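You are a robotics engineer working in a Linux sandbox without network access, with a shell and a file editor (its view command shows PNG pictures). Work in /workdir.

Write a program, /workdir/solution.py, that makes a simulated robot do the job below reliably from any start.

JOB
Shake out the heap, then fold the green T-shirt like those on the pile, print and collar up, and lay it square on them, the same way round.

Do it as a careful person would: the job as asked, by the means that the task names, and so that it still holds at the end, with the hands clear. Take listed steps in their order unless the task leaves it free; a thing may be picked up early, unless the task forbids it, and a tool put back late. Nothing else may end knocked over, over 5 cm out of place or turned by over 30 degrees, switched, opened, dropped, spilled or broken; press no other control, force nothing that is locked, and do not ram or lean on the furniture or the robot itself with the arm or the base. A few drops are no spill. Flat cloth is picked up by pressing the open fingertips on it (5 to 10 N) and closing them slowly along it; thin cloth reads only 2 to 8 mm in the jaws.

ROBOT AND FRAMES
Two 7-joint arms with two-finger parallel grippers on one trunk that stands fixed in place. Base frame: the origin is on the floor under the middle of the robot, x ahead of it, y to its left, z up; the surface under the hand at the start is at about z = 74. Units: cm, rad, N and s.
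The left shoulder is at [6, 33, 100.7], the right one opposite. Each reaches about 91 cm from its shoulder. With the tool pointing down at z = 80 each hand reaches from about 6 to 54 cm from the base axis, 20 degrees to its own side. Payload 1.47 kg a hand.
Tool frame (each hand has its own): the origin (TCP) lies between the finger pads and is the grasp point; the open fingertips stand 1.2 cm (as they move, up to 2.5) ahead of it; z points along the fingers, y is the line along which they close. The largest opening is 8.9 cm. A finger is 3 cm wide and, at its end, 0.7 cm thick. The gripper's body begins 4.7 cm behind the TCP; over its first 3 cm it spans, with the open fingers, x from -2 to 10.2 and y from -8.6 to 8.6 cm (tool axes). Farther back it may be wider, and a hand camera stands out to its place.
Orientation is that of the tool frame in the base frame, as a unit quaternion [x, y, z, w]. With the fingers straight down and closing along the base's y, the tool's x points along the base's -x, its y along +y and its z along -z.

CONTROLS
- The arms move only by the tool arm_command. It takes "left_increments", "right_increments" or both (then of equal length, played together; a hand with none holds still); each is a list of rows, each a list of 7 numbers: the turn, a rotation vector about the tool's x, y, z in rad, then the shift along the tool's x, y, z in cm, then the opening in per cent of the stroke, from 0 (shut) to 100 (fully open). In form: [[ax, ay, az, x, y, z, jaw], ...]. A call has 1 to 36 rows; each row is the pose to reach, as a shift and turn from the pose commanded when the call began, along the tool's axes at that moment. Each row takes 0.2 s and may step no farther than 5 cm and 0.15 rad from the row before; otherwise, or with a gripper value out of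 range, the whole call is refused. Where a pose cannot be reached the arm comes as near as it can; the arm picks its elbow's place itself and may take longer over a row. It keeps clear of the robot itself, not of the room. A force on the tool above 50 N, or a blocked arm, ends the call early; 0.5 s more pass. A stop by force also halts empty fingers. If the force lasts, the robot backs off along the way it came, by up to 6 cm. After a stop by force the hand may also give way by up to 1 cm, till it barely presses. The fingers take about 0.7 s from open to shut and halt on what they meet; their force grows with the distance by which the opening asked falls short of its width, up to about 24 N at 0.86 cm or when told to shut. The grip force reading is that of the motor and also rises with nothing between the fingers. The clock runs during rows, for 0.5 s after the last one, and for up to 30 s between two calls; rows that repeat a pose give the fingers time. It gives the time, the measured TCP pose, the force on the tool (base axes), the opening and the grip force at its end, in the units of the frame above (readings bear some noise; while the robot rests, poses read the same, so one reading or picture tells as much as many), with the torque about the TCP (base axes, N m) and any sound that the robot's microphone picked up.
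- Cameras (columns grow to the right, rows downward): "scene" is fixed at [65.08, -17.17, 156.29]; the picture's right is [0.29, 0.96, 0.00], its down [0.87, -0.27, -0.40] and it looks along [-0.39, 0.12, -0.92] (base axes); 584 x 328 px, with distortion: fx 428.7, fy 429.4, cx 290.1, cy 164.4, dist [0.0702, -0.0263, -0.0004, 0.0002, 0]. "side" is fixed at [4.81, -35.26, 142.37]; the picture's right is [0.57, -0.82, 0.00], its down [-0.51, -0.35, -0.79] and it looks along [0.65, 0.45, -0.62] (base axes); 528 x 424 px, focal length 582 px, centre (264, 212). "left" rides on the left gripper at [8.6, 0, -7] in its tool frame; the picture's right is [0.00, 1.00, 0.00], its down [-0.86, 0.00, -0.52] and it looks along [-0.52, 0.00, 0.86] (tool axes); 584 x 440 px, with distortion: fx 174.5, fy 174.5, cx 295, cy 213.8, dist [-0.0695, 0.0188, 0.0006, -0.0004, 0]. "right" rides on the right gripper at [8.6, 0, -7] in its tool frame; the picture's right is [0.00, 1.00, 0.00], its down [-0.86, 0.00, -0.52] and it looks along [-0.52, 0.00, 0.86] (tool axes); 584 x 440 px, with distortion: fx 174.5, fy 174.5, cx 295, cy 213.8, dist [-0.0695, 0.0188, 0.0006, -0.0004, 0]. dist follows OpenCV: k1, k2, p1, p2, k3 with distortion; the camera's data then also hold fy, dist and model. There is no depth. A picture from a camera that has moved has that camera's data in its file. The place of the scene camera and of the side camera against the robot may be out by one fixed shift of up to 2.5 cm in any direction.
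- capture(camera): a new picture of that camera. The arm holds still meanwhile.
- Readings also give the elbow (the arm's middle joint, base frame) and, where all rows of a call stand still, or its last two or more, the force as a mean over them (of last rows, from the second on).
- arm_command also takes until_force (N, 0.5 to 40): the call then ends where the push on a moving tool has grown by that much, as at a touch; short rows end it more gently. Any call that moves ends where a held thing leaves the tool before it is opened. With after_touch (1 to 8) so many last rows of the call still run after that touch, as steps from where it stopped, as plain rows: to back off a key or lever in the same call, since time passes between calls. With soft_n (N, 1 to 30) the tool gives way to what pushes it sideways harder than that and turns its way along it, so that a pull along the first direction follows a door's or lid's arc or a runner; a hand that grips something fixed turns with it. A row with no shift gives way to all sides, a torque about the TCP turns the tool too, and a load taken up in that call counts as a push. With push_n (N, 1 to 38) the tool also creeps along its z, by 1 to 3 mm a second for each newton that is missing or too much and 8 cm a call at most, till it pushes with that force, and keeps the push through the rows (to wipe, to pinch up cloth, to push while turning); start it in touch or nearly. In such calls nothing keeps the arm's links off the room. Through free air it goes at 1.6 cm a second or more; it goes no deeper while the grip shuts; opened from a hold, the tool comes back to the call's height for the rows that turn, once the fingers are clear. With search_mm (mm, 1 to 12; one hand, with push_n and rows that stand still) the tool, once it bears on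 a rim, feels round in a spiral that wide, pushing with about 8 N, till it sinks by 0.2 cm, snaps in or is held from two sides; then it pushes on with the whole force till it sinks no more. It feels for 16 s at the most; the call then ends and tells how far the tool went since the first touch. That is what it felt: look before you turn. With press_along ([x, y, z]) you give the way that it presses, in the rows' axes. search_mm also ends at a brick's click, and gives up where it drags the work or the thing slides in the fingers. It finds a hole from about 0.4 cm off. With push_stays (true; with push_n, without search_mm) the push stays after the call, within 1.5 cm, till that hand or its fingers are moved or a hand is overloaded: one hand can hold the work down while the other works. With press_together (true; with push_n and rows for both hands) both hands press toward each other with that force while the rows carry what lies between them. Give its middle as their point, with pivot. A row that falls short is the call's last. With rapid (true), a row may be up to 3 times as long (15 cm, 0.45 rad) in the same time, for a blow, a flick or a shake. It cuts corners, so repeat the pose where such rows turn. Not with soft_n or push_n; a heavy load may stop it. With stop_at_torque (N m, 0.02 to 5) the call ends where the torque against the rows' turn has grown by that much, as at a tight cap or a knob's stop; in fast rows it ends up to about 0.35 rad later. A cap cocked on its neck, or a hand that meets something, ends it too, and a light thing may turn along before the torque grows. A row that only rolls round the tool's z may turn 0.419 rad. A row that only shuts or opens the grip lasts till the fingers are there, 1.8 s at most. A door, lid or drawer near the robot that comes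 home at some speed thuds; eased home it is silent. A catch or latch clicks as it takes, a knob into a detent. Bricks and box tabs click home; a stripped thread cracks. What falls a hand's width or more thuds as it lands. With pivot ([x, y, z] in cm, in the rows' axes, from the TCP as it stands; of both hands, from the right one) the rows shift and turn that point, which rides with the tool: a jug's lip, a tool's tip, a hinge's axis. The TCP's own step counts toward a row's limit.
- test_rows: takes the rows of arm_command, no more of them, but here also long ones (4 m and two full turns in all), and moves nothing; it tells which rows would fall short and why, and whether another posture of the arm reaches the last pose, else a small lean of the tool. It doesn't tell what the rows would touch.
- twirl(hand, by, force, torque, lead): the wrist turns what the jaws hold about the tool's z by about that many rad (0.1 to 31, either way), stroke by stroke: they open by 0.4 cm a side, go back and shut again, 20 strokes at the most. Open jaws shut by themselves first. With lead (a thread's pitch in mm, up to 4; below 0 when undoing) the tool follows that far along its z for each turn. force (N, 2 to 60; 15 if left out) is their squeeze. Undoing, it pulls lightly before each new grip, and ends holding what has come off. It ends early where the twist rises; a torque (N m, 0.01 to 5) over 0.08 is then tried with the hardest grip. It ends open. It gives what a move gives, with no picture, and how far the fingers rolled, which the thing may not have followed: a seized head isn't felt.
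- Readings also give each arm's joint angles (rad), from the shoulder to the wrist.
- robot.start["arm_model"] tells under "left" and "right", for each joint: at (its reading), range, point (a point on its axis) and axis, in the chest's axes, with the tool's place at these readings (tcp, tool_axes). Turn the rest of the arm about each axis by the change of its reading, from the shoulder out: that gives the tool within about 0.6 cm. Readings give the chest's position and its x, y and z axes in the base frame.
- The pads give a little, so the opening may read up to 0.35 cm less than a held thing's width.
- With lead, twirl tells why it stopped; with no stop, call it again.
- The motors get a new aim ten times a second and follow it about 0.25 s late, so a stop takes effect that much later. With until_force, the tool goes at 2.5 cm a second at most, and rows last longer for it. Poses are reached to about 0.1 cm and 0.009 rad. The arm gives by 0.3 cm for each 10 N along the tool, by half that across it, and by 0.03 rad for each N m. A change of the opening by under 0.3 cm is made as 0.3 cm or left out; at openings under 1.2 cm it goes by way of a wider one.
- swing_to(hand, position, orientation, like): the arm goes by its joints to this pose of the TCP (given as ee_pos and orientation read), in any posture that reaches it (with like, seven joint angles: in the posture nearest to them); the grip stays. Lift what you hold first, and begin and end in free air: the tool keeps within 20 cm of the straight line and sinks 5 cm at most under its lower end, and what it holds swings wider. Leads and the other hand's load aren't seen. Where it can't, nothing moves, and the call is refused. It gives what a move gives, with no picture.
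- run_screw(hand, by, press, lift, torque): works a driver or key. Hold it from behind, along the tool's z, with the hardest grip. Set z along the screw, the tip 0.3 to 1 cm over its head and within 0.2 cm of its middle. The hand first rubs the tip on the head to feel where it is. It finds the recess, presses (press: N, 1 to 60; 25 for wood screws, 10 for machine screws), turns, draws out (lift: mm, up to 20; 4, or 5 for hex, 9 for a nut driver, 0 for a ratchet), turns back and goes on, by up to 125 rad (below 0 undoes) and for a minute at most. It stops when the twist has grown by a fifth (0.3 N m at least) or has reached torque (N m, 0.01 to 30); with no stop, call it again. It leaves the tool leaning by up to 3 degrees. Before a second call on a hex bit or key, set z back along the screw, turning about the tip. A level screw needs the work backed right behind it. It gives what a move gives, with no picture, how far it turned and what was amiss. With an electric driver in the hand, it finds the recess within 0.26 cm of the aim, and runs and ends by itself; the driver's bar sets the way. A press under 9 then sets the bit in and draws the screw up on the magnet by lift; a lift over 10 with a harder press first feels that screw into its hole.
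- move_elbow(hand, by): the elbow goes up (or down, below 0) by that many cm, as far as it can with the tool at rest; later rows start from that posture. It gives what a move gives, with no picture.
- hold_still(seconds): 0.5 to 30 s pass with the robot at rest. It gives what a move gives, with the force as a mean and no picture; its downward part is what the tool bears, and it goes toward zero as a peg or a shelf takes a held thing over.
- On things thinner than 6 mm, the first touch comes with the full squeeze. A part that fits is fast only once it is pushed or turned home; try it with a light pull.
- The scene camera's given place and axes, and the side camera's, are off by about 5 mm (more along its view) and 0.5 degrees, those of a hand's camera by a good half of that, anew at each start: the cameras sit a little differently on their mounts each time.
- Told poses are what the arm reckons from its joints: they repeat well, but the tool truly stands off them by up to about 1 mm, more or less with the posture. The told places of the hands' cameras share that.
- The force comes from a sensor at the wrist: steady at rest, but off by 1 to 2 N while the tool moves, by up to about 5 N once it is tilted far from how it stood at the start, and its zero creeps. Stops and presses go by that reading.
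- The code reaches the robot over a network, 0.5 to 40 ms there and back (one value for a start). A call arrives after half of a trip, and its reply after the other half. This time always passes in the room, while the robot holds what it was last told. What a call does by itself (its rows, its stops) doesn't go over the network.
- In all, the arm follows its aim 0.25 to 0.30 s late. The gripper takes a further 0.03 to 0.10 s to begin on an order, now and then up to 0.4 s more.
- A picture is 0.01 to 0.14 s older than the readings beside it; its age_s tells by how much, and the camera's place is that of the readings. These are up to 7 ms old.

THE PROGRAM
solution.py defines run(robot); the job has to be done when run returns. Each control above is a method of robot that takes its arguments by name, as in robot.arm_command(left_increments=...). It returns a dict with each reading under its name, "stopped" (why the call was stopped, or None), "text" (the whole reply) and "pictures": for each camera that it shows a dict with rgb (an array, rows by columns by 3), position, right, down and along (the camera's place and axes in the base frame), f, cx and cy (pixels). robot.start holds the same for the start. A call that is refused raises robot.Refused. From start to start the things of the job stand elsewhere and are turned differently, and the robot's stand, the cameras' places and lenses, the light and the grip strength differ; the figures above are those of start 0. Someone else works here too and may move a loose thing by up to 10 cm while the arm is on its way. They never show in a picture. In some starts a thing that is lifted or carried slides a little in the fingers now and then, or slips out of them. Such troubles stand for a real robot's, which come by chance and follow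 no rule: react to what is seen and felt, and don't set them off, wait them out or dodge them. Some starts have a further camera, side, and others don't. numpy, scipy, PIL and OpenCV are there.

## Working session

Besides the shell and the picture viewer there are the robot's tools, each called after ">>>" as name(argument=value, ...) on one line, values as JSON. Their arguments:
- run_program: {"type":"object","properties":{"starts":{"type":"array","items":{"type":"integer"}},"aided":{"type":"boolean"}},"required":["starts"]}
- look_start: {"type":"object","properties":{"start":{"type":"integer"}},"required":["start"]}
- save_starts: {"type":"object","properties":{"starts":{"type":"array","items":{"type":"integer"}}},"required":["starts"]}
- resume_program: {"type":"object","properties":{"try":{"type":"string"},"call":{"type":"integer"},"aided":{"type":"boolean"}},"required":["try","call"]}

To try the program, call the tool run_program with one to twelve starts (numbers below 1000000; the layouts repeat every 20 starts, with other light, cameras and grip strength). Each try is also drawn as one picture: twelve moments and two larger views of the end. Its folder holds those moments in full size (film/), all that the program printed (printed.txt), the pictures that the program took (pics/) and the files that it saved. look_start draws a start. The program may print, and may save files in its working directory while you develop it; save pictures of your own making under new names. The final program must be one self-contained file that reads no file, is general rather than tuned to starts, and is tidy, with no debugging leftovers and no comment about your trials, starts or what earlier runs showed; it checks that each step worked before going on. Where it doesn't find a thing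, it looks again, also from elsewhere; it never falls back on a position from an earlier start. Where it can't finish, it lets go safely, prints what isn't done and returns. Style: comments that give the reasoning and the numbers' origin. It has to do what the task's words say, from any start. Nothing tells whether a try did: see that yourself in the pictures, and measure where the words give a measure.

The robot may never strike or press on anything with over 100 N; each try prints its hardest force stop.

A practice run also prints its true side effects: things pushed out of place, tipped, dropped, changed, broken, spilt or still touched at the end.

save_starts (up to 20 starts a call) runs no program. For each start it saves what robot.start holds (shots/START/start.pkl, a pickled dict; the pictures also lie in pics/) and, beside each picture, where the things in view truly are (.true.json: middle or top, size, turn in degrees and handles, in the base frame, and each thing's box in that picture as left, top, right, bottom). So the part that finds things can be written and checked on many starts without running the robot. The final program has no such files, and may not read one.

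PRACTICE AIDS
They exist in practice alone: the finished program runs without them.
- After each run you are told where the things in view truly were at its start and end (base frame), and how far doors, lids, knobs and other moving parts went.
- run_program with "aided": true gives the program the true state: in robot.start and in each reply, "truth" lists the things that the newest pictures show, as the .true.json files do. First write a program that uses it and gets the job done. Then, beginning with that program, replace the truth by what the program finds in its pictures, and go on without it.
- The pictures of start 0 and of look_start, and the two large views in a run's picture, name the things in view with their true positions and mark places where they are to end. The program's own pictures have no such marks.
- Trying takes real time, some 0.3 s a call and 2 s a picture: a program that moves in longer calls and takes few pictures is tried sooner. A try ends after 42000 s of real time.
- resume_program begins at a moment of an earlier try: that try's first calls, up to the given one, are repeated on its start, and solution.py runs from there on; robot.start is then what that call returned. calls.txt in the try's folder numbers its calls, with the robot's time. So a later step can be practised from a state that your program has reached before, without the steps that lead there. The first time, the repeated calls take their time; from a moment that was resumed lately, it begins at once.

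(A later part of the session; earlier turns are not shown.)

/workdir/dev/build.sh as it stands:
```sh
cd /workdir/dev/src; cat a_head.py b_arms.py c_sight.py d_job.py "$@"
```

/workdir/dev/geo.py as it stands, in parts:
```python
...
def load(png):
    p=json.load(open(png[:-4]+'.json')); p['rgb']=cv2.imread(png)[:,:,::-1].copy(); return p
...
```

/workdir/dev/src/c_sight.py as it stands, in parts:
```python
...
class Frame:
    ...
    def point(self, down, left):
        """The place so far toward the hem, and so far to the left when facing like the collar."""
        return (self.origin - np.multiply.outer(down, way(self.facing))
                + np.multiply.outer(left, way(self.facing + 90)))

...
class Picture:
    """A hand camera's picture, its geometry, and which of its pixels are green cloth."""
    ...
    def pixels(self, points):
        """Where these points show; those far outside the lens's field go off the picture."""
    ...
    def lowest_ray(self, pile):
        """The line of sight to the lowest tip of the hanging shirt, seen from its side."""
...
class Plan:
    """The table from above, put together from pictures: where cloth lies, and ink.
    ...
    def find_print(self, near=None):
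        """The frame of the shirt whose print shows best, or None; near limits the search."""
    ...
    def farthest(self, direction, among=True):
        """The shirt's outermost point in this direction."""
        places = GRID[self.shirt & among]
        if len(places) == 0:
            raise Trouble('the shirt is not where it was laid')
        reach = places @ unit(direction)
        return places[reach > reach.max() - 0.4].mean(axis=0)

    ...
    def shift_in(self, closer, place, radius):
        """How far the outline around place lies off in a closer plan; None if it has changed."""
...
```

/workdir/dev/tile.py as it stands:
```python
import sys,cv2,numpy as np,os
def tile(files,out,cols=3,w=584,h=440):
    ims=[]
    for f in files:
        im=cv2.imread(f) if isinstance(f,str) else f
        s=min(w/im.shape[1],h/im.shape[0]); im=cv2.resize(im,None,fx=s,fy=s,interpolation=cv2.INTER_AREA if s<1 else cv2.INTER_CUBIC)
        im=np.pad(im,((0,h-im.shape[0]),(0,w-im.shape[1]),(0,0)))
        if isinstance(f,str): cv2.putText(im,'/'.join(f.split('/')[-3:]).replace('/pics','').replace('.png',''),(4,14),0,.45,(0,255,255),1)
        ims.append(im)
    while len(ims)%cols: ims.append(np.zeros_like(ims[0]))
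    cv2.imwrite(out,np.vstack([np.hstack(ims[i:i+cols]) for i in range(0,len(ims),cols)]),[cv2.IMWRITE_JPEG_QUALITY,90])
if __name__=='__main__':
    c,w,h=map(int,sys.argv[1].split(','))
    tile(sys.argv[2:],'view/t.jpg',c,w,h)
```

View /workdir/view/A.jpg

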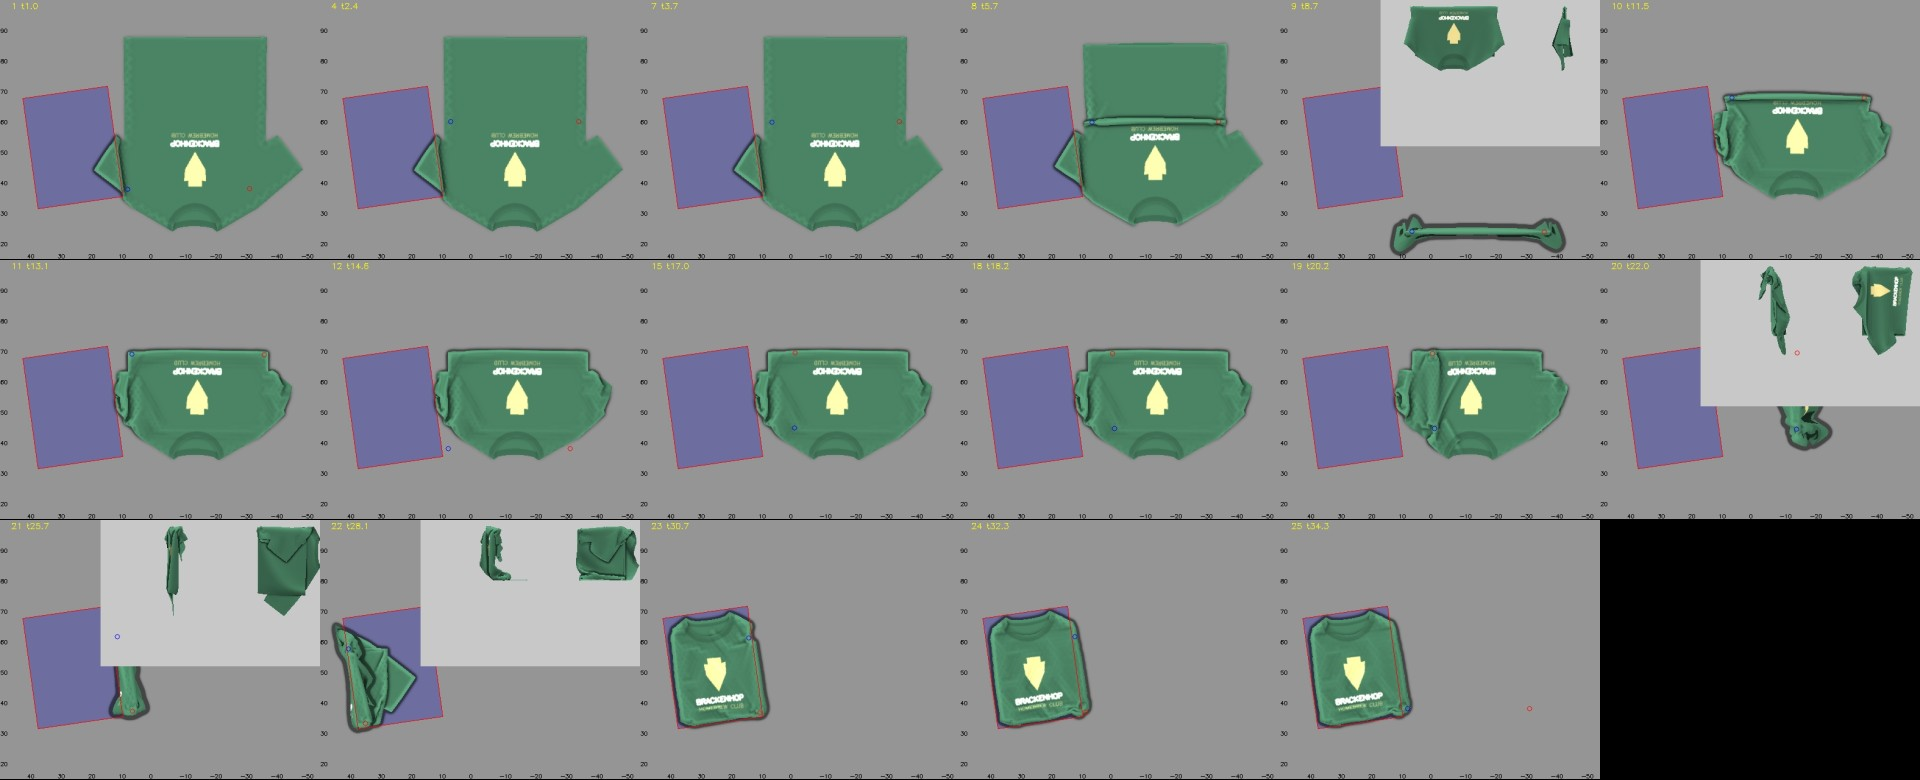

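View /workdir/view/B.jpg

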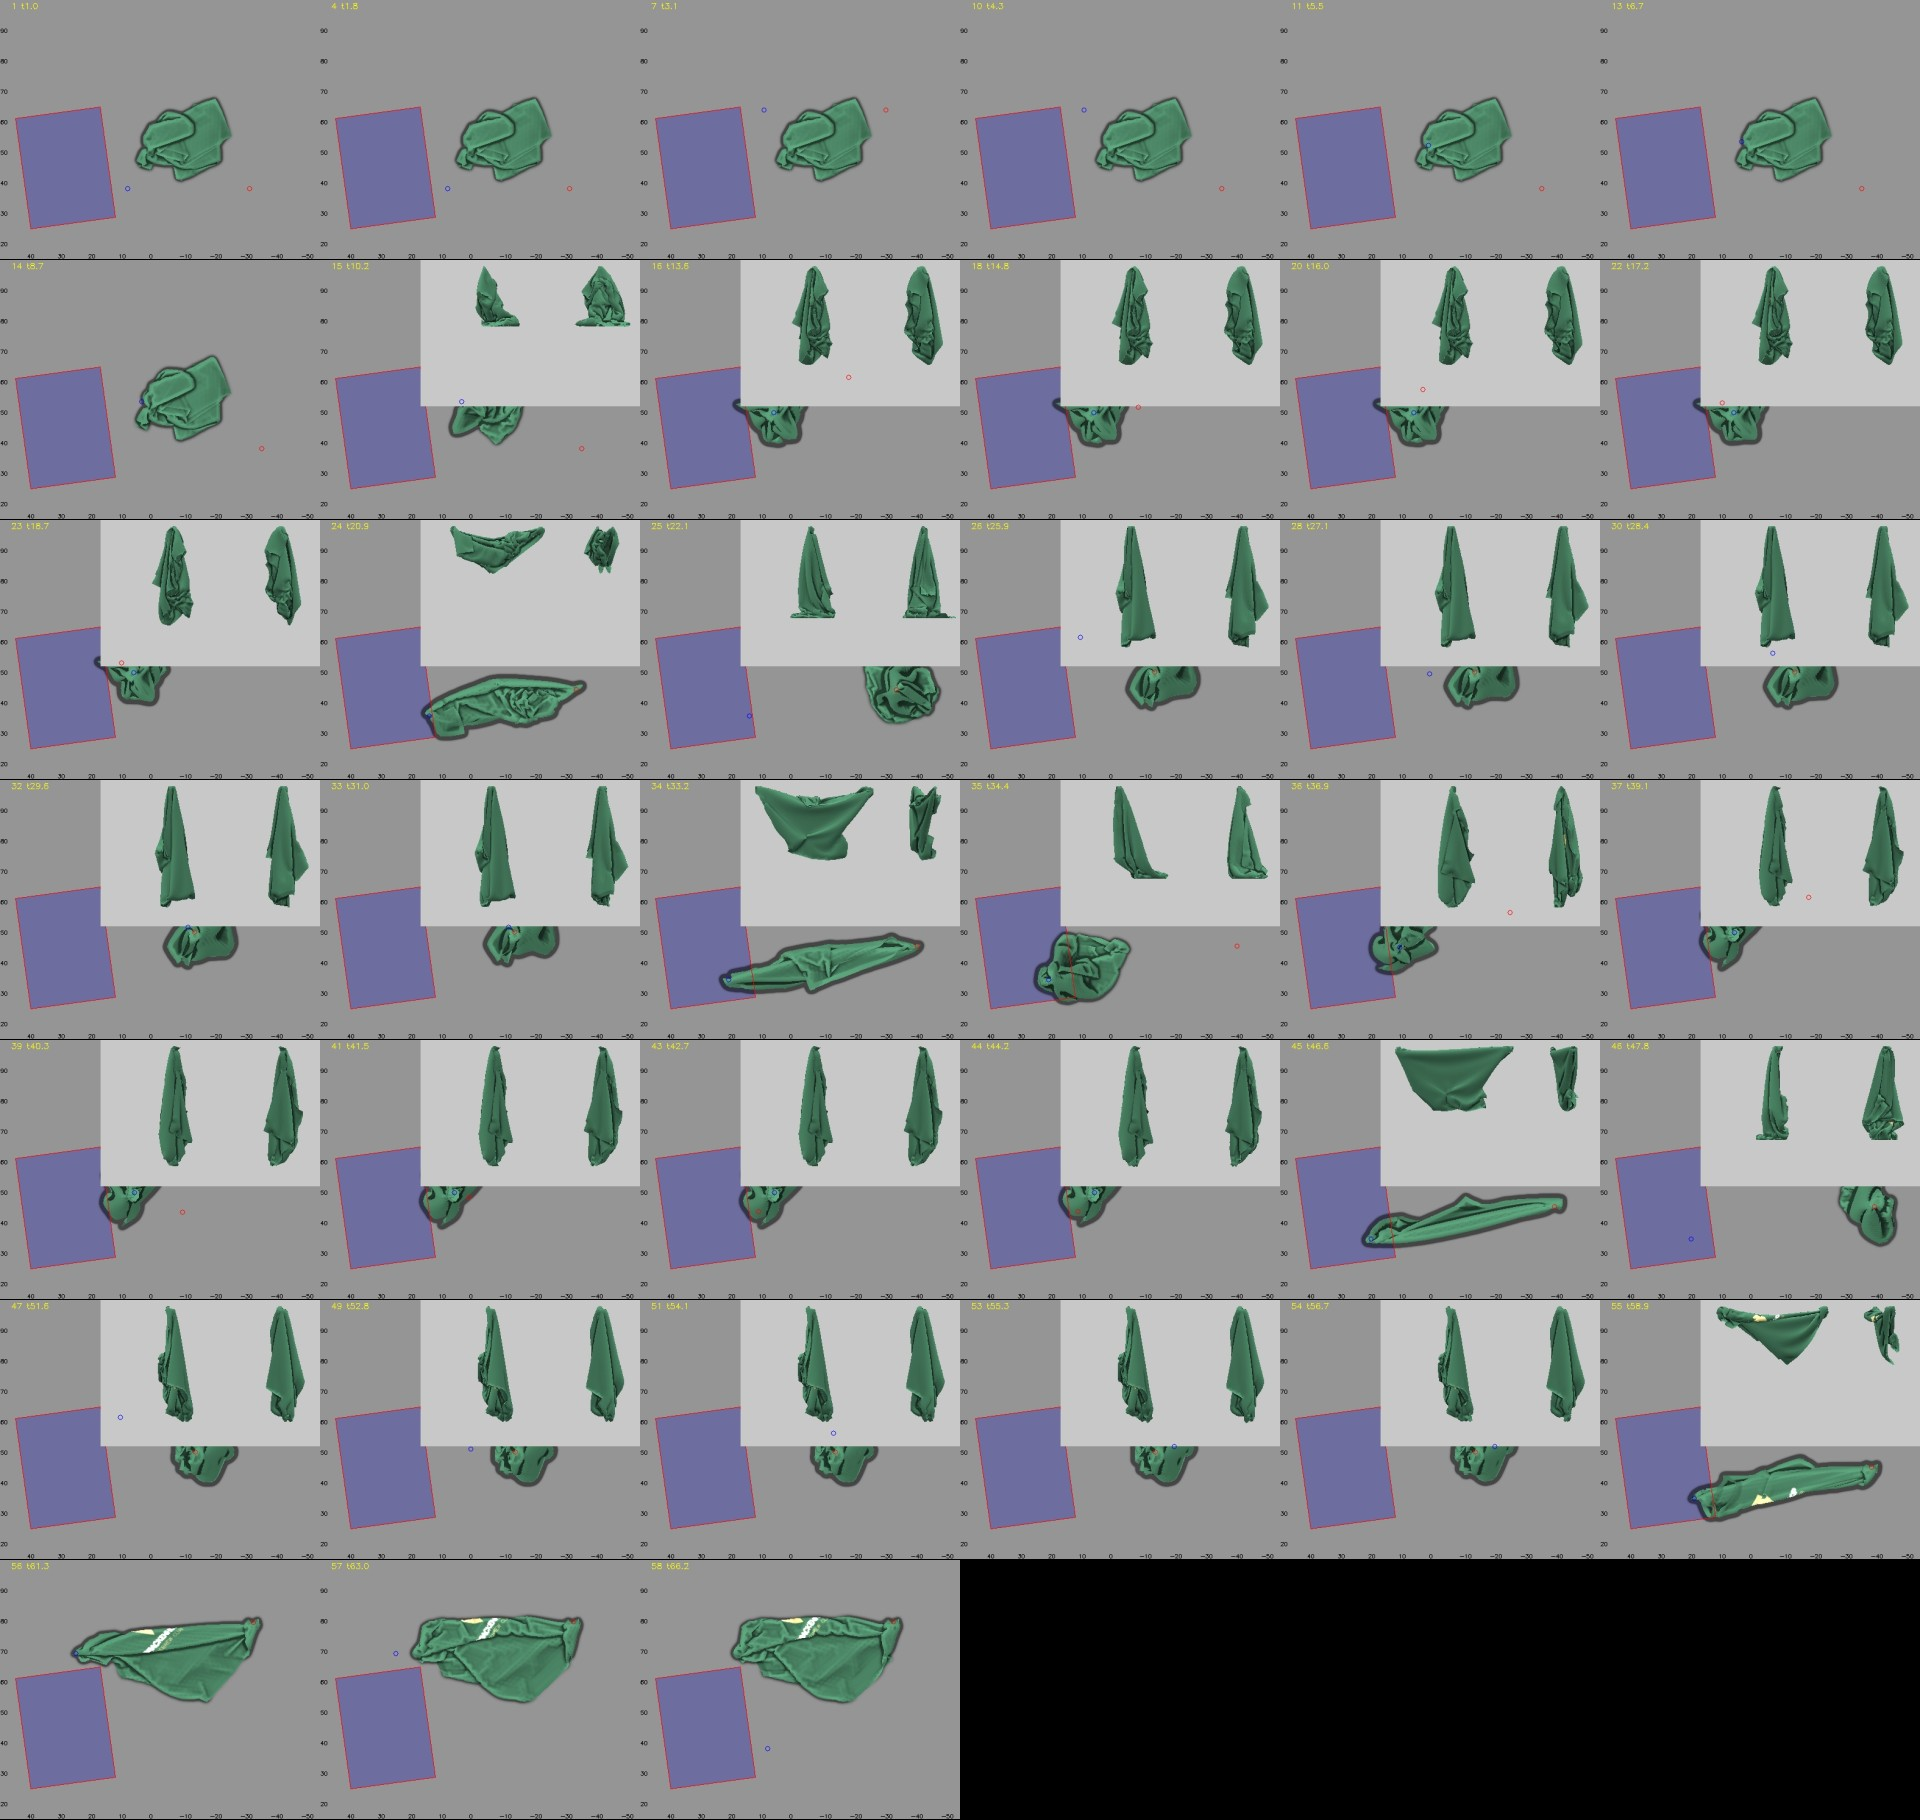

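```bash
cd /workdir; cat runs/008_start18/log.txt | cut -c1-260 | head -90
```

```text
4 {'over4': 2, 'h4': 22, 'taut': 0.5, 'hin0': 1.5}
swing right [1.379, -0.593, -0.768, 2.033, -0.398, 1.56, -2.435] -> [0.246, -0.515, -0.138, 1.936, -0.082, 1.581, -2.421] dt 2.0
go 1  real 3 t 3.6 dt 1.6  
     l [38.0, 8.0, 120.0] F[0.1, -0.2, 0.0] w8.88 q[0.9, -0.3, -0.2, 1.7, -0.1, 1.6, -2.2] 
     r [38.0, -31.9, 120.0] F[-0.1, -0.4, -0.4] w8.88 q[0.2, -0.6, -0.1, 1.9, -0.1, 1.6, -2.4]
cap left right scene side [[[64.0, -6.9, 74.4], [53.6, -9.6, 74.2], [62.7, 4.8, 75.2], [61.5, -13.7, 74.1]], [43.7, -4.6, 74.5], 0.12, 88.4]
go 10  real 71 t 6.3 dt 2.7  
     l [61.8, 3.7, 77.7] F[0.8, -0.4, -0.1] w4.96 q[0.7, 0.8, -0.3, 1.5, 0.3, 0.9, -0.2]
cap left [[[64.0, -6.9, 74.4], [53.6, -9.6, 74.2], [62.6, 5.0, 75.3], [61.5, -13.7, 74.1]], [43.7, -4.6, 74.5], 0.12, 88.4]
go 7 ['push_n'] real 427 t 10.1 dt 3.8  
     l [62.0, 3.4, 76.9] OFF 0.9 F[-0.8, -0.6, 7.2] w0.36 q[0.7, 0.8, -0.3, 1.5, 0.3, 0.9, -0.2]
cap left [[[64.1, -7.0, 74.3], [53.5, -9.2, 74.2], [61.8, 3.5, 75.3], [61.5, -13.7, 74.1]], [43.7, -4.3, 74.5], 0.12, 88.2]
go 19  real 322 t 15.2 dt 5.1  
     l [51.7, 5.8, 162.5] F[0.7, -2.4, 1.5] w0.32 q[0.7, -0.0, -0.1, 1.0, -0.0, 0.6, -1.0] 
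     r [63.6, -19.5, 100.1] F[1.0, -2.6, -3.6] w8.88 q[-0.2, 0.7, 0.0, 1.4, 1.1, 1.7, 1.0]
cap right scene side [[[50.7, -1.2, 84.8], [55.9, 12.0, 107.3], [53.2, 5.3, 162.4], [51.3, 11.2, 93.0]], [61.9, 3.7, 126.3], 0.07, 163.2]
go 2  real 28 t 16.5 dt 1.3  
     r [49.8, -21.8, 100.1] F[0.9, -3.0, -3.9] w8.88 q[-0.3, 0.3, -0.0, 2.0, 1.1, 1.7, 0.8]
cap right scene side [[[49.8, 1.8, 84.4], [57.7, 12.7, 107.5], [53.3, 5.3, 162.5], [53.0, 13.2, 93.0]], [60.8, 2.6, 126.3], 0.07, 163.3]
hang 78.74287269334285 0
go 2  real 35 t 18.3 dt 1.8  
     r [51.7, -8.8, 88.4] F[0.9, -2.9, -3.7] w8.88 q[-0.1, 0.5, 0.1, 2.0, 1.3, 1.4, 0.6]
cap right scene side [[[50.4, 0.5, 84.6], [57.1, 12.5, 107.5], [53.3, 5.3, 162.5], [52.5, 12.5, 93.1]], [61.3, 3.0, 126.3], 0.07, 163.3]
go 3  real 20 t 19.7 dt 1.4  
     r [50.4, 0.8, 85.8] F[1.2, -2.7, -3.8] w8.88 q[0.0, 0.6, 0.2, 2.0, 1.4, 1.2, 0.6]
cap right side [[[50.3, 0.9, 84.6], [57.3, 12.6, 107.4], [53.3, 5.3, 162.4], [52.7, 12.7, 93.0]], [61.2, 2.9, 126.3], 0.07, 163.3]
go 4  real 151 t 27.7 dt 8.0  
     r [50.3, 0.9, 85.8] F[0.9, -2.8, -3.6] w0.28 q[0.1, 0.6, 0.2, 2.0, 1.4, 1.2, 0.6]
cap right [[[50.2, 1.3, 85.2], [57.4, 12.1, 107.4], [53.3, 5.3, 162.4], [52.6, 12.4, 93.0]], [61.3, 2.6, 126.3], 0.07, 163.2]
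go 9  real 62 t 30.1 dt 2.4  
     l [40.0, 34.6, 122.1] F[-0.1, -1.5, -0.6] w0.32 q[0.5, -0.4, -0.4, 1.6, -0.1, 1.8, -1.5] 
     r [39.8, -41.0, 121.9] F[0.0, 1.6, -1.0] w0.28 q[-0.3, -0.3, 0.0, 1.6, 0.0, 1.8, 1.3]
cap left right scene side [[[39.7, -41.4, 121.3], [43.5, -9.7, 91.1], [40.0, 34.9, 120.5], [40.4, -14.9, 75.4]], [40.5, 20.1, 88.0], 0.12, 124.0]
go 9  real 50 t 32.5 dt 2.4  
     l [76.0, 34.5, 80.3] F[0.0, -1.0, 1.4] w0.32 q[0.2, 1.1, -0.4, 1.0, 0.3, 1.2, -1.7] 
     r [76.1, -41.1, 80.2] F[0.8, 1.1, 0.6] w0.28 q[-0.1, 1.0, 0.0, 1.0, -0.0, 1.1, 1.5]
go 16  real 104 t 36.8 dt 4.3  
     r [38.0, -28.1, 118.0] F[-0.4, 0.1, 0.2] w8.88 q[-0.1, -0.6, 0.2, 2.0, 0.1, 1.6, -2.4]
cap right scene side [[[76.2, -40.2, 75.1], [57.1, -10.0, 74.2], [76.0, 34.9, 78.3], [40.2, -15.1, 74.1]], [46.7, 18.8, 78.2], 0.62, 79.2]
go 7  real 53 t 38.9 dt 2.1  
     r [41.8, -14.0, 77.2] F[0.3, 0.1, 0.1] w5.04 q[-0.1, 0.2, 0.5, 2.5, -0.2, 0.5, -1.5]
cap right [[[76.2, -40.2, 75.1], [57.1, -10.0, 74.2], [76.0, 34.9, 78.3], [40.2, -15.1, 74.1]], [46.7, 18.8, 78.2], 0.62, 79.3]
go 7 ['push_n'] real 112 t 42.1 dt 3.2  
     r [41.9, -14.1, 76.8] F[1.2, 0.9, 5.9] w0.52 q[-0.1, 0.2, 0.5, 2.5, -0.2, 0.5, -1.5]
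cap right [[[76.3, -40.2, 75.1], [57.1, -10.0, 74.2], [75.9, 34.9, 78.3], [41.7, -14.0, 74.1]], [46.7, 18.8, 78.1], 0.62, 79.3]
go 12  real 88 t 45.0 dt 2.9  
     l [36.2, 13.2, 130.2] F[0.5, -0.5, -0.7] w0.32 q[0.8, -0.1, -0.2, 1.1, -0.0, 2.1, -1.0] 
     r [36.4, -42.9, 129.8] F[0.0, 0.4, -1.0] w0.48 q[-0.4, -0.2, 0.1, 1.2, 0.0, 2.1, -1.9]
cap scene side right [[[38.7, -44.5, 79.1], [39.4, 1.4, 75.5], [36.2, 13.5, 128.6], [36.1, -42.7, 126.7]], [32.1, -14.1, 110.6], 0.15, 129.5]
go 9  real 47 t 47.5 dt 2.5  
     l [79.8, 13.0, 80.2] F[0.5, -0.8, 1.9] w0.32 q[0.4, 1.1, -0.2, 1.0, 0.3, 0.8, -1.4] 
     r [80.1, -42.8, 80.3] F[-0.4, -0.4, 1.7] w0.48 q[-0.2, 1.1, 0.1, 1.0, -0.1, 0.9, -1.7]
go 5  real 30 t 50.2 dt 2.7  
     l [80.0, 12.9, 91.1] OFF 0.9 F[-0.1, -0.3, 0.6] w3.52 q[0.4, 0.9, -0.3, 0.9, 0.3, 1.0, -1.4] 
     r [79.8, -43.1, 91.2] OFF 0.9 F[-0.3, 0.2, 0.2] w3.48 q[-0.2, 0.9, 0.1, 1.0, -0.1, 1.0, -1.7]
go 5  real 5 t 52.7 dt 2.5  
     l [42.0, 8.1, 120.3] F[-0.1, -0.3, -0.1] w8.84 q[0.7, -0.1, -0.0, 1.5, -0.1, 1.6, -2.3] 
     r [42.1, -31.8, 120.2] F[-0.1, -0.3, -0.3] w8.88 q[-0.3, -0.4, 0.2, 1.8, 0.1, 1.6, -2.6]
cap left right scene side [[[36.9, -44.1, 74.2], [42.0, -1.9, 74.2], [81.4, 17.3, 75.1], [79.1, -42.9, 75.4]], [65.3, -14.5, 74.6], 0.65, 79.2]
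hem [[ 42.   -1.9]
 [ 36.9 -44.1]] 42.50705823742688
go 7  real 23 t 55.5 dt 2.8  
     l [43.3, -3.5, 77.4] F[-0.2, 0.1, 0.2] w4.96 q[0.8, 0.5, 0.0, 2.0, -0.0, 0.7, -0.9] 
     r [38.5, -42.7, 77.4] F[0.1, 0.0, -0.1] w5.0 q[-0.6, -0.0, 0.3, 2.7, 0.0, 0.4, -1.8]
cap left right [[[36.8, -44.1, 74.2], [42.0, -2.1, 74.2], [81.4, 17.3, 75.1], [79.1, -42.9, 75.4]], [65.3, -14.5, 74.6], 0.65, 79.2]
go 7 ['push_n'] real 83 t 59.3 dt 3.8  
     l [43.4, -3.8, 76.9] F[0.2, 0.8, 7.7] w0.48 q[0.8, 0.5, 0.0, 2.0, -0.0, 0.6, -0.9] 
     r [38.8, -42.9, 76.7] F[-0.3, -0.2, 8.4] w0.4 q[-0.6, 0.0, 0.3, 2.7, -0.0, 0.4, -1.7]
cap left right [[[38.5, -44.5, 74.3], [43.2, -2.5, 74.1], [81.1, 17.2, 75.1], [78.5, -42.9, 75.4]], [64.7, -14.4, 74.6], 0.62, 79.2]
go 9  real 60 t 61.9 dt 2.6  
     l [43.9, 10.0, 143.5] F[-0.4, -3.6, 0.1] w0.44 q[0.6, -0.1, -0.0, 1.0, -0.0, 1.6, -1.0] 
     r [44.0, -34.1, 143.5] F[-0.6, 2.9, -0.6] w0.4 q[-0.5, -0.2, 0.3, 1.0, 0.2, 1.8, -1.7]
cap scene side [[[45.2, -35.8, 141.5], [45.9, 10.5, 139.6], [50.9, 16.7, 96.5], [45.6, -28.2, 89.9]], [46.8, 3.0, 85.8], 0.09, 143.4]
go 14  real 93 t 65.3 dt 3.4  
     l [44.0, 10.3, 142.0] F[-0.3, -4.4, -0.1] w0.44 q[0.6, -0.1, -0.1, 1.0, -0.0, 1.7, -1.0] 
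     r [44.0, -34.2, 142.0] F[-0.5, 3.6, -1.0] w0.36 q[-0.4, -0.2, 0.3, 1.0, 0.1, 1.8, -1.7]
cap scene side [[[45.1, -35.9, 139.9], [45.8, 10.8, 138.0], [50.1, 14.5, 94.5], [46.3, -28.7, 88.4]], [45.9, 2.7, 84.1], 0.09, 141.6]
go 18  real 115 t 69.7 dt 4.4  
     l [85.6, 10.1, 78.3] F[-0.4, -4.9, 1.0] w0.4 q[0.3, 1.2, -0.1, 0.9, 0.1, 0.4, -1.4] 
     r [85.5, -34.5, 78.0] F[-0.2, 3.6, -0.5] w0.36 q[-0.2, 1.2, 0.3, 0.9, -0.4, 0.6, -1.4]
cap scene [[[86.4, -36.1, 75.7], [87.3, 10.6, 74.8], [54.1, 13.8, 76.2], [42.5, -32.0, 74.1]], [33.8, 2.4, 74.3], 0.73, 80.1]
go 5  real 49 t 71.7 dt 2.0  
     l [85.4, 10.7, 89.5] F[0.3, -0.3, -2.2] w3.52 q[0.3, 1.0, -0.1, 1.0, 0.1, 0.6, -1.4] 
     r [85.4, -34.6, 89.6] F[-0.6, -0.2, -3.1] w3.52 q[-0.2, 1.0, 0.3, 1.0, -0.4, 0.8, -1.4]
go 6  real 7 t 74.2 dt 2.5  
     l [44.0, 8.1, 119.8] F[-0.1, 0.0, 0.0] w8.88 q[0.5, -0.1, 0.2, 1.5, -0.1, 1.6, -2.4] 
     r [44.1, -32.0, 120.1] F[0.2, 0.2, -0.4] w8.88 q[-0.6, -0.4, 0.4, 1.8, 0.2, 1.6, -2.7]
cap left right scene side [[[87.1, -31.9, 74.5], [86.3, 11.4, 74.5], [54.1, 13.8, 76.2], [42.7, -32.1, 74.1]], [33.9, 2.3, 74.2], 0.74, 80.2]
go 2  real 3 t 75.5 dt 1.3  
     l [62.1, 8.0, 117.9] F[0.7, -0.2, -0.4] w8.88 q[0.4, 0.4, 0.1, 0.9, -0.1, 1.6, -2.5] 
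```

```bash
cd /workdir; cat > /tmp/t2.py <<'EOF'
import sys,time,glob; sys.path.insert(0,'/workdir/dev')
import geo,json,pickle
from tile import tile
for f in ('a_head','b_arms','c_sight'): exec(open('/workdir/dev/src/%s.py'%f).read())
d='runs/008_start18/pics/'
L=lambda n:geo.load(glob.glob(d+'%03d_*.png'%n)[0])
pl,pr=Picture(L(3)),Picture(L(4)); casts={'left':pl.cast,'right':pr.cast}
P=lambda n:Picture(L(n),casts['left' if 'left' in glob.glob(d+'%03d_*.png'%n)[0] else 'right'])
pile=Plan([pl,pr],PILE_TOP).find_print(); print(pile.origin,pile.facing)
def show(pl,pts=(),win=((20,96),(-56,40))):
    im=np.dstack([pl.ink*255,pl.shirt*120+pl.cloth*60,pl.seen*80]).astype(np.uint8)
    for p,c in pts: cv2.circle(im,tuple(int(round(v)) for v in ((np.array(p[:2])-CORNER)*CELLS)[::-1]),3,c,1)
    (a,b),(c,d)=win; return im[int((a-20)*4):int((b-20)*4),int((c+56)*4):int((d+56)*4)][::-1,::-1,::-1].copy()
ims=[]
for n in (14,18,22,26):
    p=P(n); 
    try: r=p.lowest_ray(pile)
    except Trouble as e: print(n,e); continue
    px=p.pixels(p.eye+r*20); im=L(n)['rgb'][:,:,::-1].copy(); im[p.green&~ndimage.binary_erosion(p.green)]=(255,0,255); cv2.circle(im,tuple(int(v) for v in px),5,(0,0,255),1); ims.append(im); print(n,p.eye.round(1),r.round(3))
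plan=Plan([P(39)],TABLE+.4,pile); tip=plan.farthest((-1,-.8)); print('sleeve',tip); ims.append(show(plan,[(tip,(255,255,0))]))
c=Plan([P(43)],TABLE+.4,pile); print(plan.shift_in(c,tip,10)); ims.append(show(c))
plan=Plan([P(55),P(56)],TABLE+.4,pile); near=GRID[...,0]<plan.farthest((-1,0))[0]+20; l,r=(plan.farthest((-1,s),near) for s in (1,-1)); print('hem',l,r,np.linalg.norm(l-r),plan.find_print(),plan.match); ims.append(show(plan,[(l,(255,255,0)),(r,(255,255,0))]))
for n,q in ((60,l),(61,r)):
    c=Plan([P(n)],TABLE+.4,pile); print(plan.shift_in(c,q,10)); ims.append(show(c,[(q,(255,255,0))]))
for a,b in ((76,77),(101,102)):
    plan=Plan([P(a),P(b)],TABLE+.4,pile); f=plan.find_print(); print(a,plan.match,f and (f.origin,f.facing)); ims.append(show(plan,[(f.point(dn,lf),(255,255,0)) for dn in (0,36,64) for lf in (-23.5,0,23.5)] if f else []))
    pp=Plan([P(a)],PILE_TOP); g=pp.find_print(pile); print('pile',pp.match,g and (g.origin,g.facing))
tile(ims,'view/t.jpg',4,480,380)
EOF
python3 /tmp/t2.py
```

```text
[67.43500463 27.41565031] -3.0136639751298975
14 [ 65.1 -28.4  93.6] [-0.482  0.848 -0.22 ]
18 [ 51.3 -30.7  93.6] [-0.027  0.978 -0.205]
22 [ 53.3 -17.7  81.9] [-0.133  0.977  0.165]
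26 [51.8 -8.1 79.2] [-0.026  0.864  0.503]
sleeve [ 38.8  -17.35]
[0.25 0.25]
hem [38.68181818  1.36363636] [ 36.84090909 -44.31818182] 45.71889607894843 None 0.10326809846882905
[-0.75 -0.75]
[0.  0.5]
76 0.9610337065238865 (array([31.26208432,  2.13523581]), np.float64(169.05237434630862))
pile 0.947759424399141 (array([67.36762007, 27.53553308]), np.float64(-2.7191531777154383))
101 0.9339374272235603 (array([38.99712931, -1.99292964]), np.float64(171.33498217550598))
pile 0.9510288080575484 (array([66.69239082, 27.90854237]), np.float64(-2.959924947071735))
```

View /workdir/view/t.jpg

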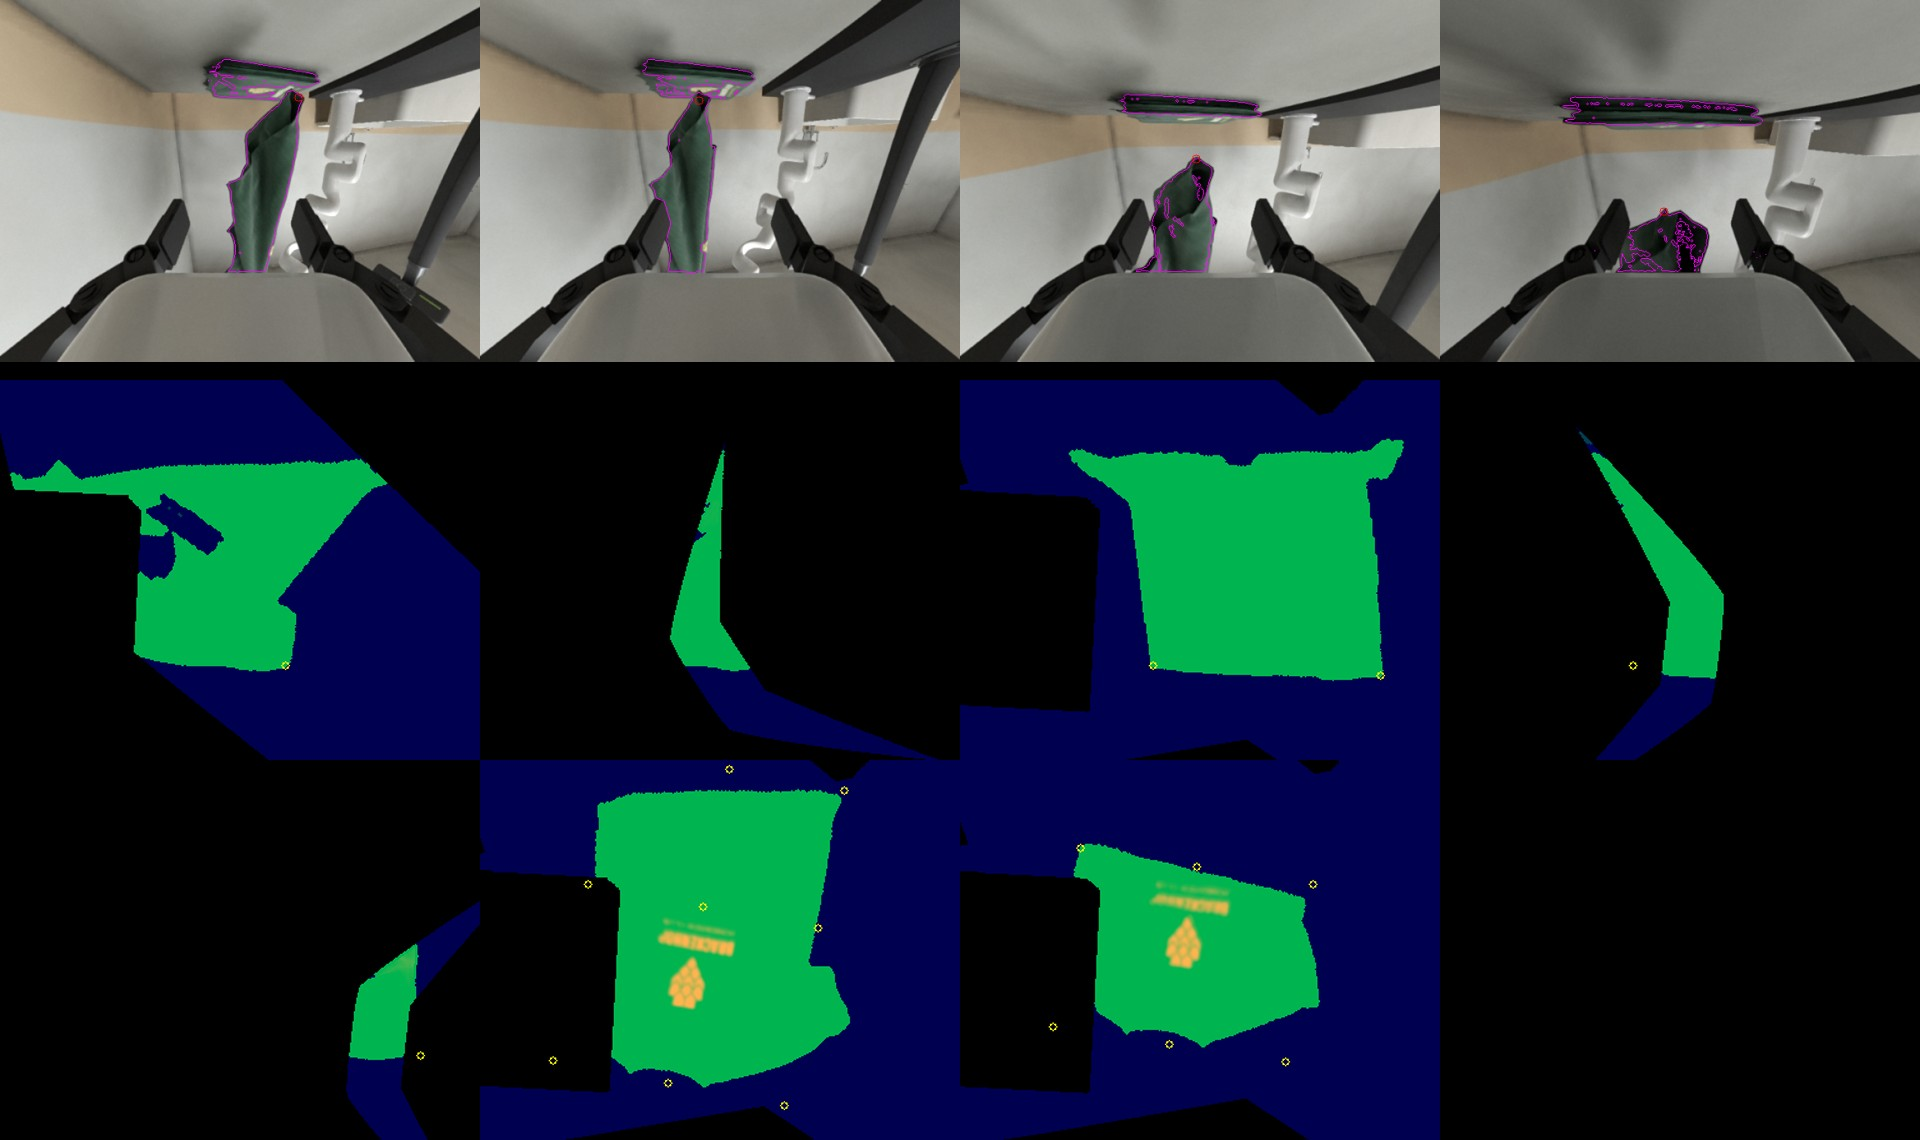

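```bash
cd /workdir; sed -n 120,217p dev/cloth.py | cut -c1-240 | grep -n "def __init__" -A14; (timeout 560 python3 dev/m2.py A 2 t "plan=j.survey(); j.pinch_tip(plan,'right',plan.farthest((0,-1)),way(90)); j.spread('right'); j.look(); save('s')" "kw=dict(ell=1.8)" > /tmp/A.txt 2>&1 &) ; timeout 560 python3 dev/m2.py B 4 u "plan=j.survey(); j.pinch_tip(plan,'left',plan.farthest((0,1)),way(-90)); j.spread('left'); j.look(); save('s')" "kw=dict(ell=1.8)" > /tmp/B.txt 2>&1; sleep 20; cat /tmp/A.txt; echo; cat /tmp/B.txt
```

```text
42:    def __init__(s,ell=1.25,mu=.5,mug=.5,damp=1.6,th=.26):
43-        s.UV,s.PAN,s.T,s.TP=mesh(); s.n=n=len(s.UV); s.h=1/2000; s.mu,s.mug,s.damp,s.th=mu,mug,damp,th
44-        U=s.UV; ed={}
45-        for k,t in enumerate(s.T):
46-            for a in range(3): ed.setdefault(tuple(sorted((t[a],t[(a+1)%3]))),[]).append((t[(a+2)%3],s.TP[k]))
47-        keys=list(ed); rs=np.random.RandomState(0); keys=[keys[i] for i in rs.permutation(len(keys))]
48-        s.E=np.array(keys,np.int32); s.EL=np.linalg.norm(U[s.E[:,0]]-U[s.E[:,1]],axis=1).astype(np.float32)
49-        cr=lambda a,b:abs(a[0]*b[1]-a[1]*b[0]); cot=lambda a,b:a@b/cr(a,b); B=[];K=[];A=[]
50-        for (i,j) in keys:
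51-            o=ed[i,j]
52-            if len(o)!=2 or o[0][1]!=o[1][1]: continue
53-            m,q=o[0][0],o[1][0]; e=U[j]-U[i]
54-            c1,c2,c3,c4=cot(e,U[m]-U[i]),cot(e,U[q]-U[i]),cot(-e,U[m]-U[j]),cot(-e,U[q]-U[j])
55-            k=np.array([c3+c4,c1+c2,-c1-c3,-c2-c4]); ar=(cr(e,U[m]-U[i])+cr(e,U[q]-U[i]))/2
56-            kap=981*ell**3/ar/2.2*s.h**2; B.append((i,j,m,q)); K.append(k); A.append(kap/(1+kap*11*(k@k)))
   grip (4.9, 'right', 'table', 15, [-32.5, 20.7], 5.2)
   grip (15.6, 'left', 'air', 13, [21.5, 62.7], 4.4)
   grip (28.8, 'right', 'air', 17, [-31.3, 19.0], 16.8)
   grip (41.2, 'left', 'air', 27, [19.8, 62.5], 11.0)
   grip (54.5, 'right', 'air', 7, [-12.2, 5.2], 4.0)
Traceback (most recent call last):
  File "/workdir/dev/m2.py", line 19, in <module>
    exec(code)
    ~~~~^^^^^^
  File "<string>", line 1, in <module>
  File "<string>", line 873, in spread
  File "<string>", line 706, in take_sleeves
  File "<string>", line 468, in farthest
Trouble: the shirt is not where it was laid
u 2.1..40.2 v -56.8..2.5 neck (25.3 -54.6) z 74.1..88.3 cross 576
sim 65 real 188

   grip (5.3, 'left', 'table', 14, [32.6, 20.6], 5.2)
   grip (15.5, 'right', 'air', 12, [-22.3, 62.1], 4.7)
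   grip (27.9, 'left', 'air', 22, [32.7, 21.6], 7.1)
   grip (41.1, 'right', 'air', 18, [-21.9, 57.6], 6.5)
   grip (53.6, 'left', 'air', 24, [31.0, 18.4], 8.9)
   grip (67.8, 'left', 'table', 15, [-31.2, 19.5], 6.1)
Traceback (most recent call last):
  File "/workdir/dev/m2.py", line 19, in <module>
    exec(code)
    ~~~~^^^^^^
  File "<string>", line 1, in <module>
  File "<string>", line 875, in spread
  File "<string>", line 741, in take_hem
Trouble: the hem does not lie open
u 1.2..45.7 v -64.5..-21.3 neck (18.8 -27.2) z 74.1..81.6 cross 1145
sim 78 real 209
```

```bash
cd /workdir; (timeout 560 python3 dev/m2.py A 2 t "plan=j.survey(); j.pinch_tip(plan,'right',plan.farthest((0,-1)),way(90)); j.spread('right'); j.look(); save('s')" "DIAGONAL=67,kw=dict(ell=1.8)" > /tmp/A.txt 2>&1 &) ; timeout 560 python3 dev/m2.py B 4 u "plan=j.survey(); j.pinch_tip(plan,'left',plan.farthest((0,1)),way(-90)); j.spread('left'); j.look(); save('s')" "DIAGONAL=67,kw=dict(ell=1.8)" > /tmp/B.txt 2>&1; sleep 20; cat /tmp/A.txt; echo; cat /tmp/B.txt
```

```text
   grip (4.9, 'right', 'table', 15, [-32.5, 20.7], 5.2)
   grip (15.6, 'left', 'air', 13, [21.5, 62.7], 4.4)
   grip (32.6, 'right', 'table', 14, [-7.0, 3.0], 5.5)
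   grip (43.1, 'left', 'air', 15, [21.5, 62.4], 4.4)
   grip (55.9, 'right', 'air', 16, [-33.0, 21.2], 5.9)
Traceback (most recent call last):
  File "/workdir/dev/m2.py", line 19, in <module>
    exec(code)
    ~~~~^^^^^^
  File "<string>", line 1, in <module>
  File "<string>", line 873, in spread
  File "<string>", line 706, in take_sleeves
  File "<string>", line 468, in farthest
Trouble: the shirt is not where it was laid
u 9.2..42.8 v -61.0..2.8 neck (27.9 -55.4) z 74.1..85.2 cross 159
sim 67 real 147

   grip (5.3, 'left', 'table', 14, [32.6, 20.6], 5.2)
   grip (15.5, 'right', 'air', 12, [-22.3, 62.1], 4.7)
   grip (32.4, 'left', 'table', 10, [-4.8, 4.0], 4.9)
   grip (42.3, 'right', 'air', 16, [20.9, 62.8], 6.3)
   grip (55.3, 'left', 'air', 2, [-18.0, 9.5], 2.4)
   grip (69.0, 'left', 'table', 17, [20.2, 11.2], 6.7)
   grip (82.7, 'left', 'table', 16, [-22.5, 11.9], 9.6)
   grip (82.7, 'right', 'table', 13, [-15.2, 62.3], 10.1)
   !! t94.6 near left j6 0.3
   !! t96.2 near left j6 0.3
u 4.5..55.7 v -64.0..-4.1 neck (24.0 -4.4) z 74.1..81.1 cross 171
sim 98 real 202
```

```bash
cd /workdir; python3 - <<'EOF'
import sys,glob; sys.path.insert(0,'dev')
from tile import tile
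F=sorted(glob.glob('/tmp/m/A/f*.jpg'))[9:21]+sorted(glob.glob('/tmp/m/B/f*.jpg'))[9:21]
tile(F,'view/t.jpg',6,320,260)
EOF
```

```text
(no output)
```

```bash
cd /workdir; python3 - <<'EOF'
import sys,glob; sys.path.insert(0,'dev')
from tile import tile
d='runs/008_start18/pics/'
tile([d+'034_scene.png',d+'035_side.png',d+'040_scene.png',d+'048_scene.png',d+'049_side.png',d+'057_scene.png'],'view/u.jpg',3,620,400)
EOF
```

```text
(no output)
```

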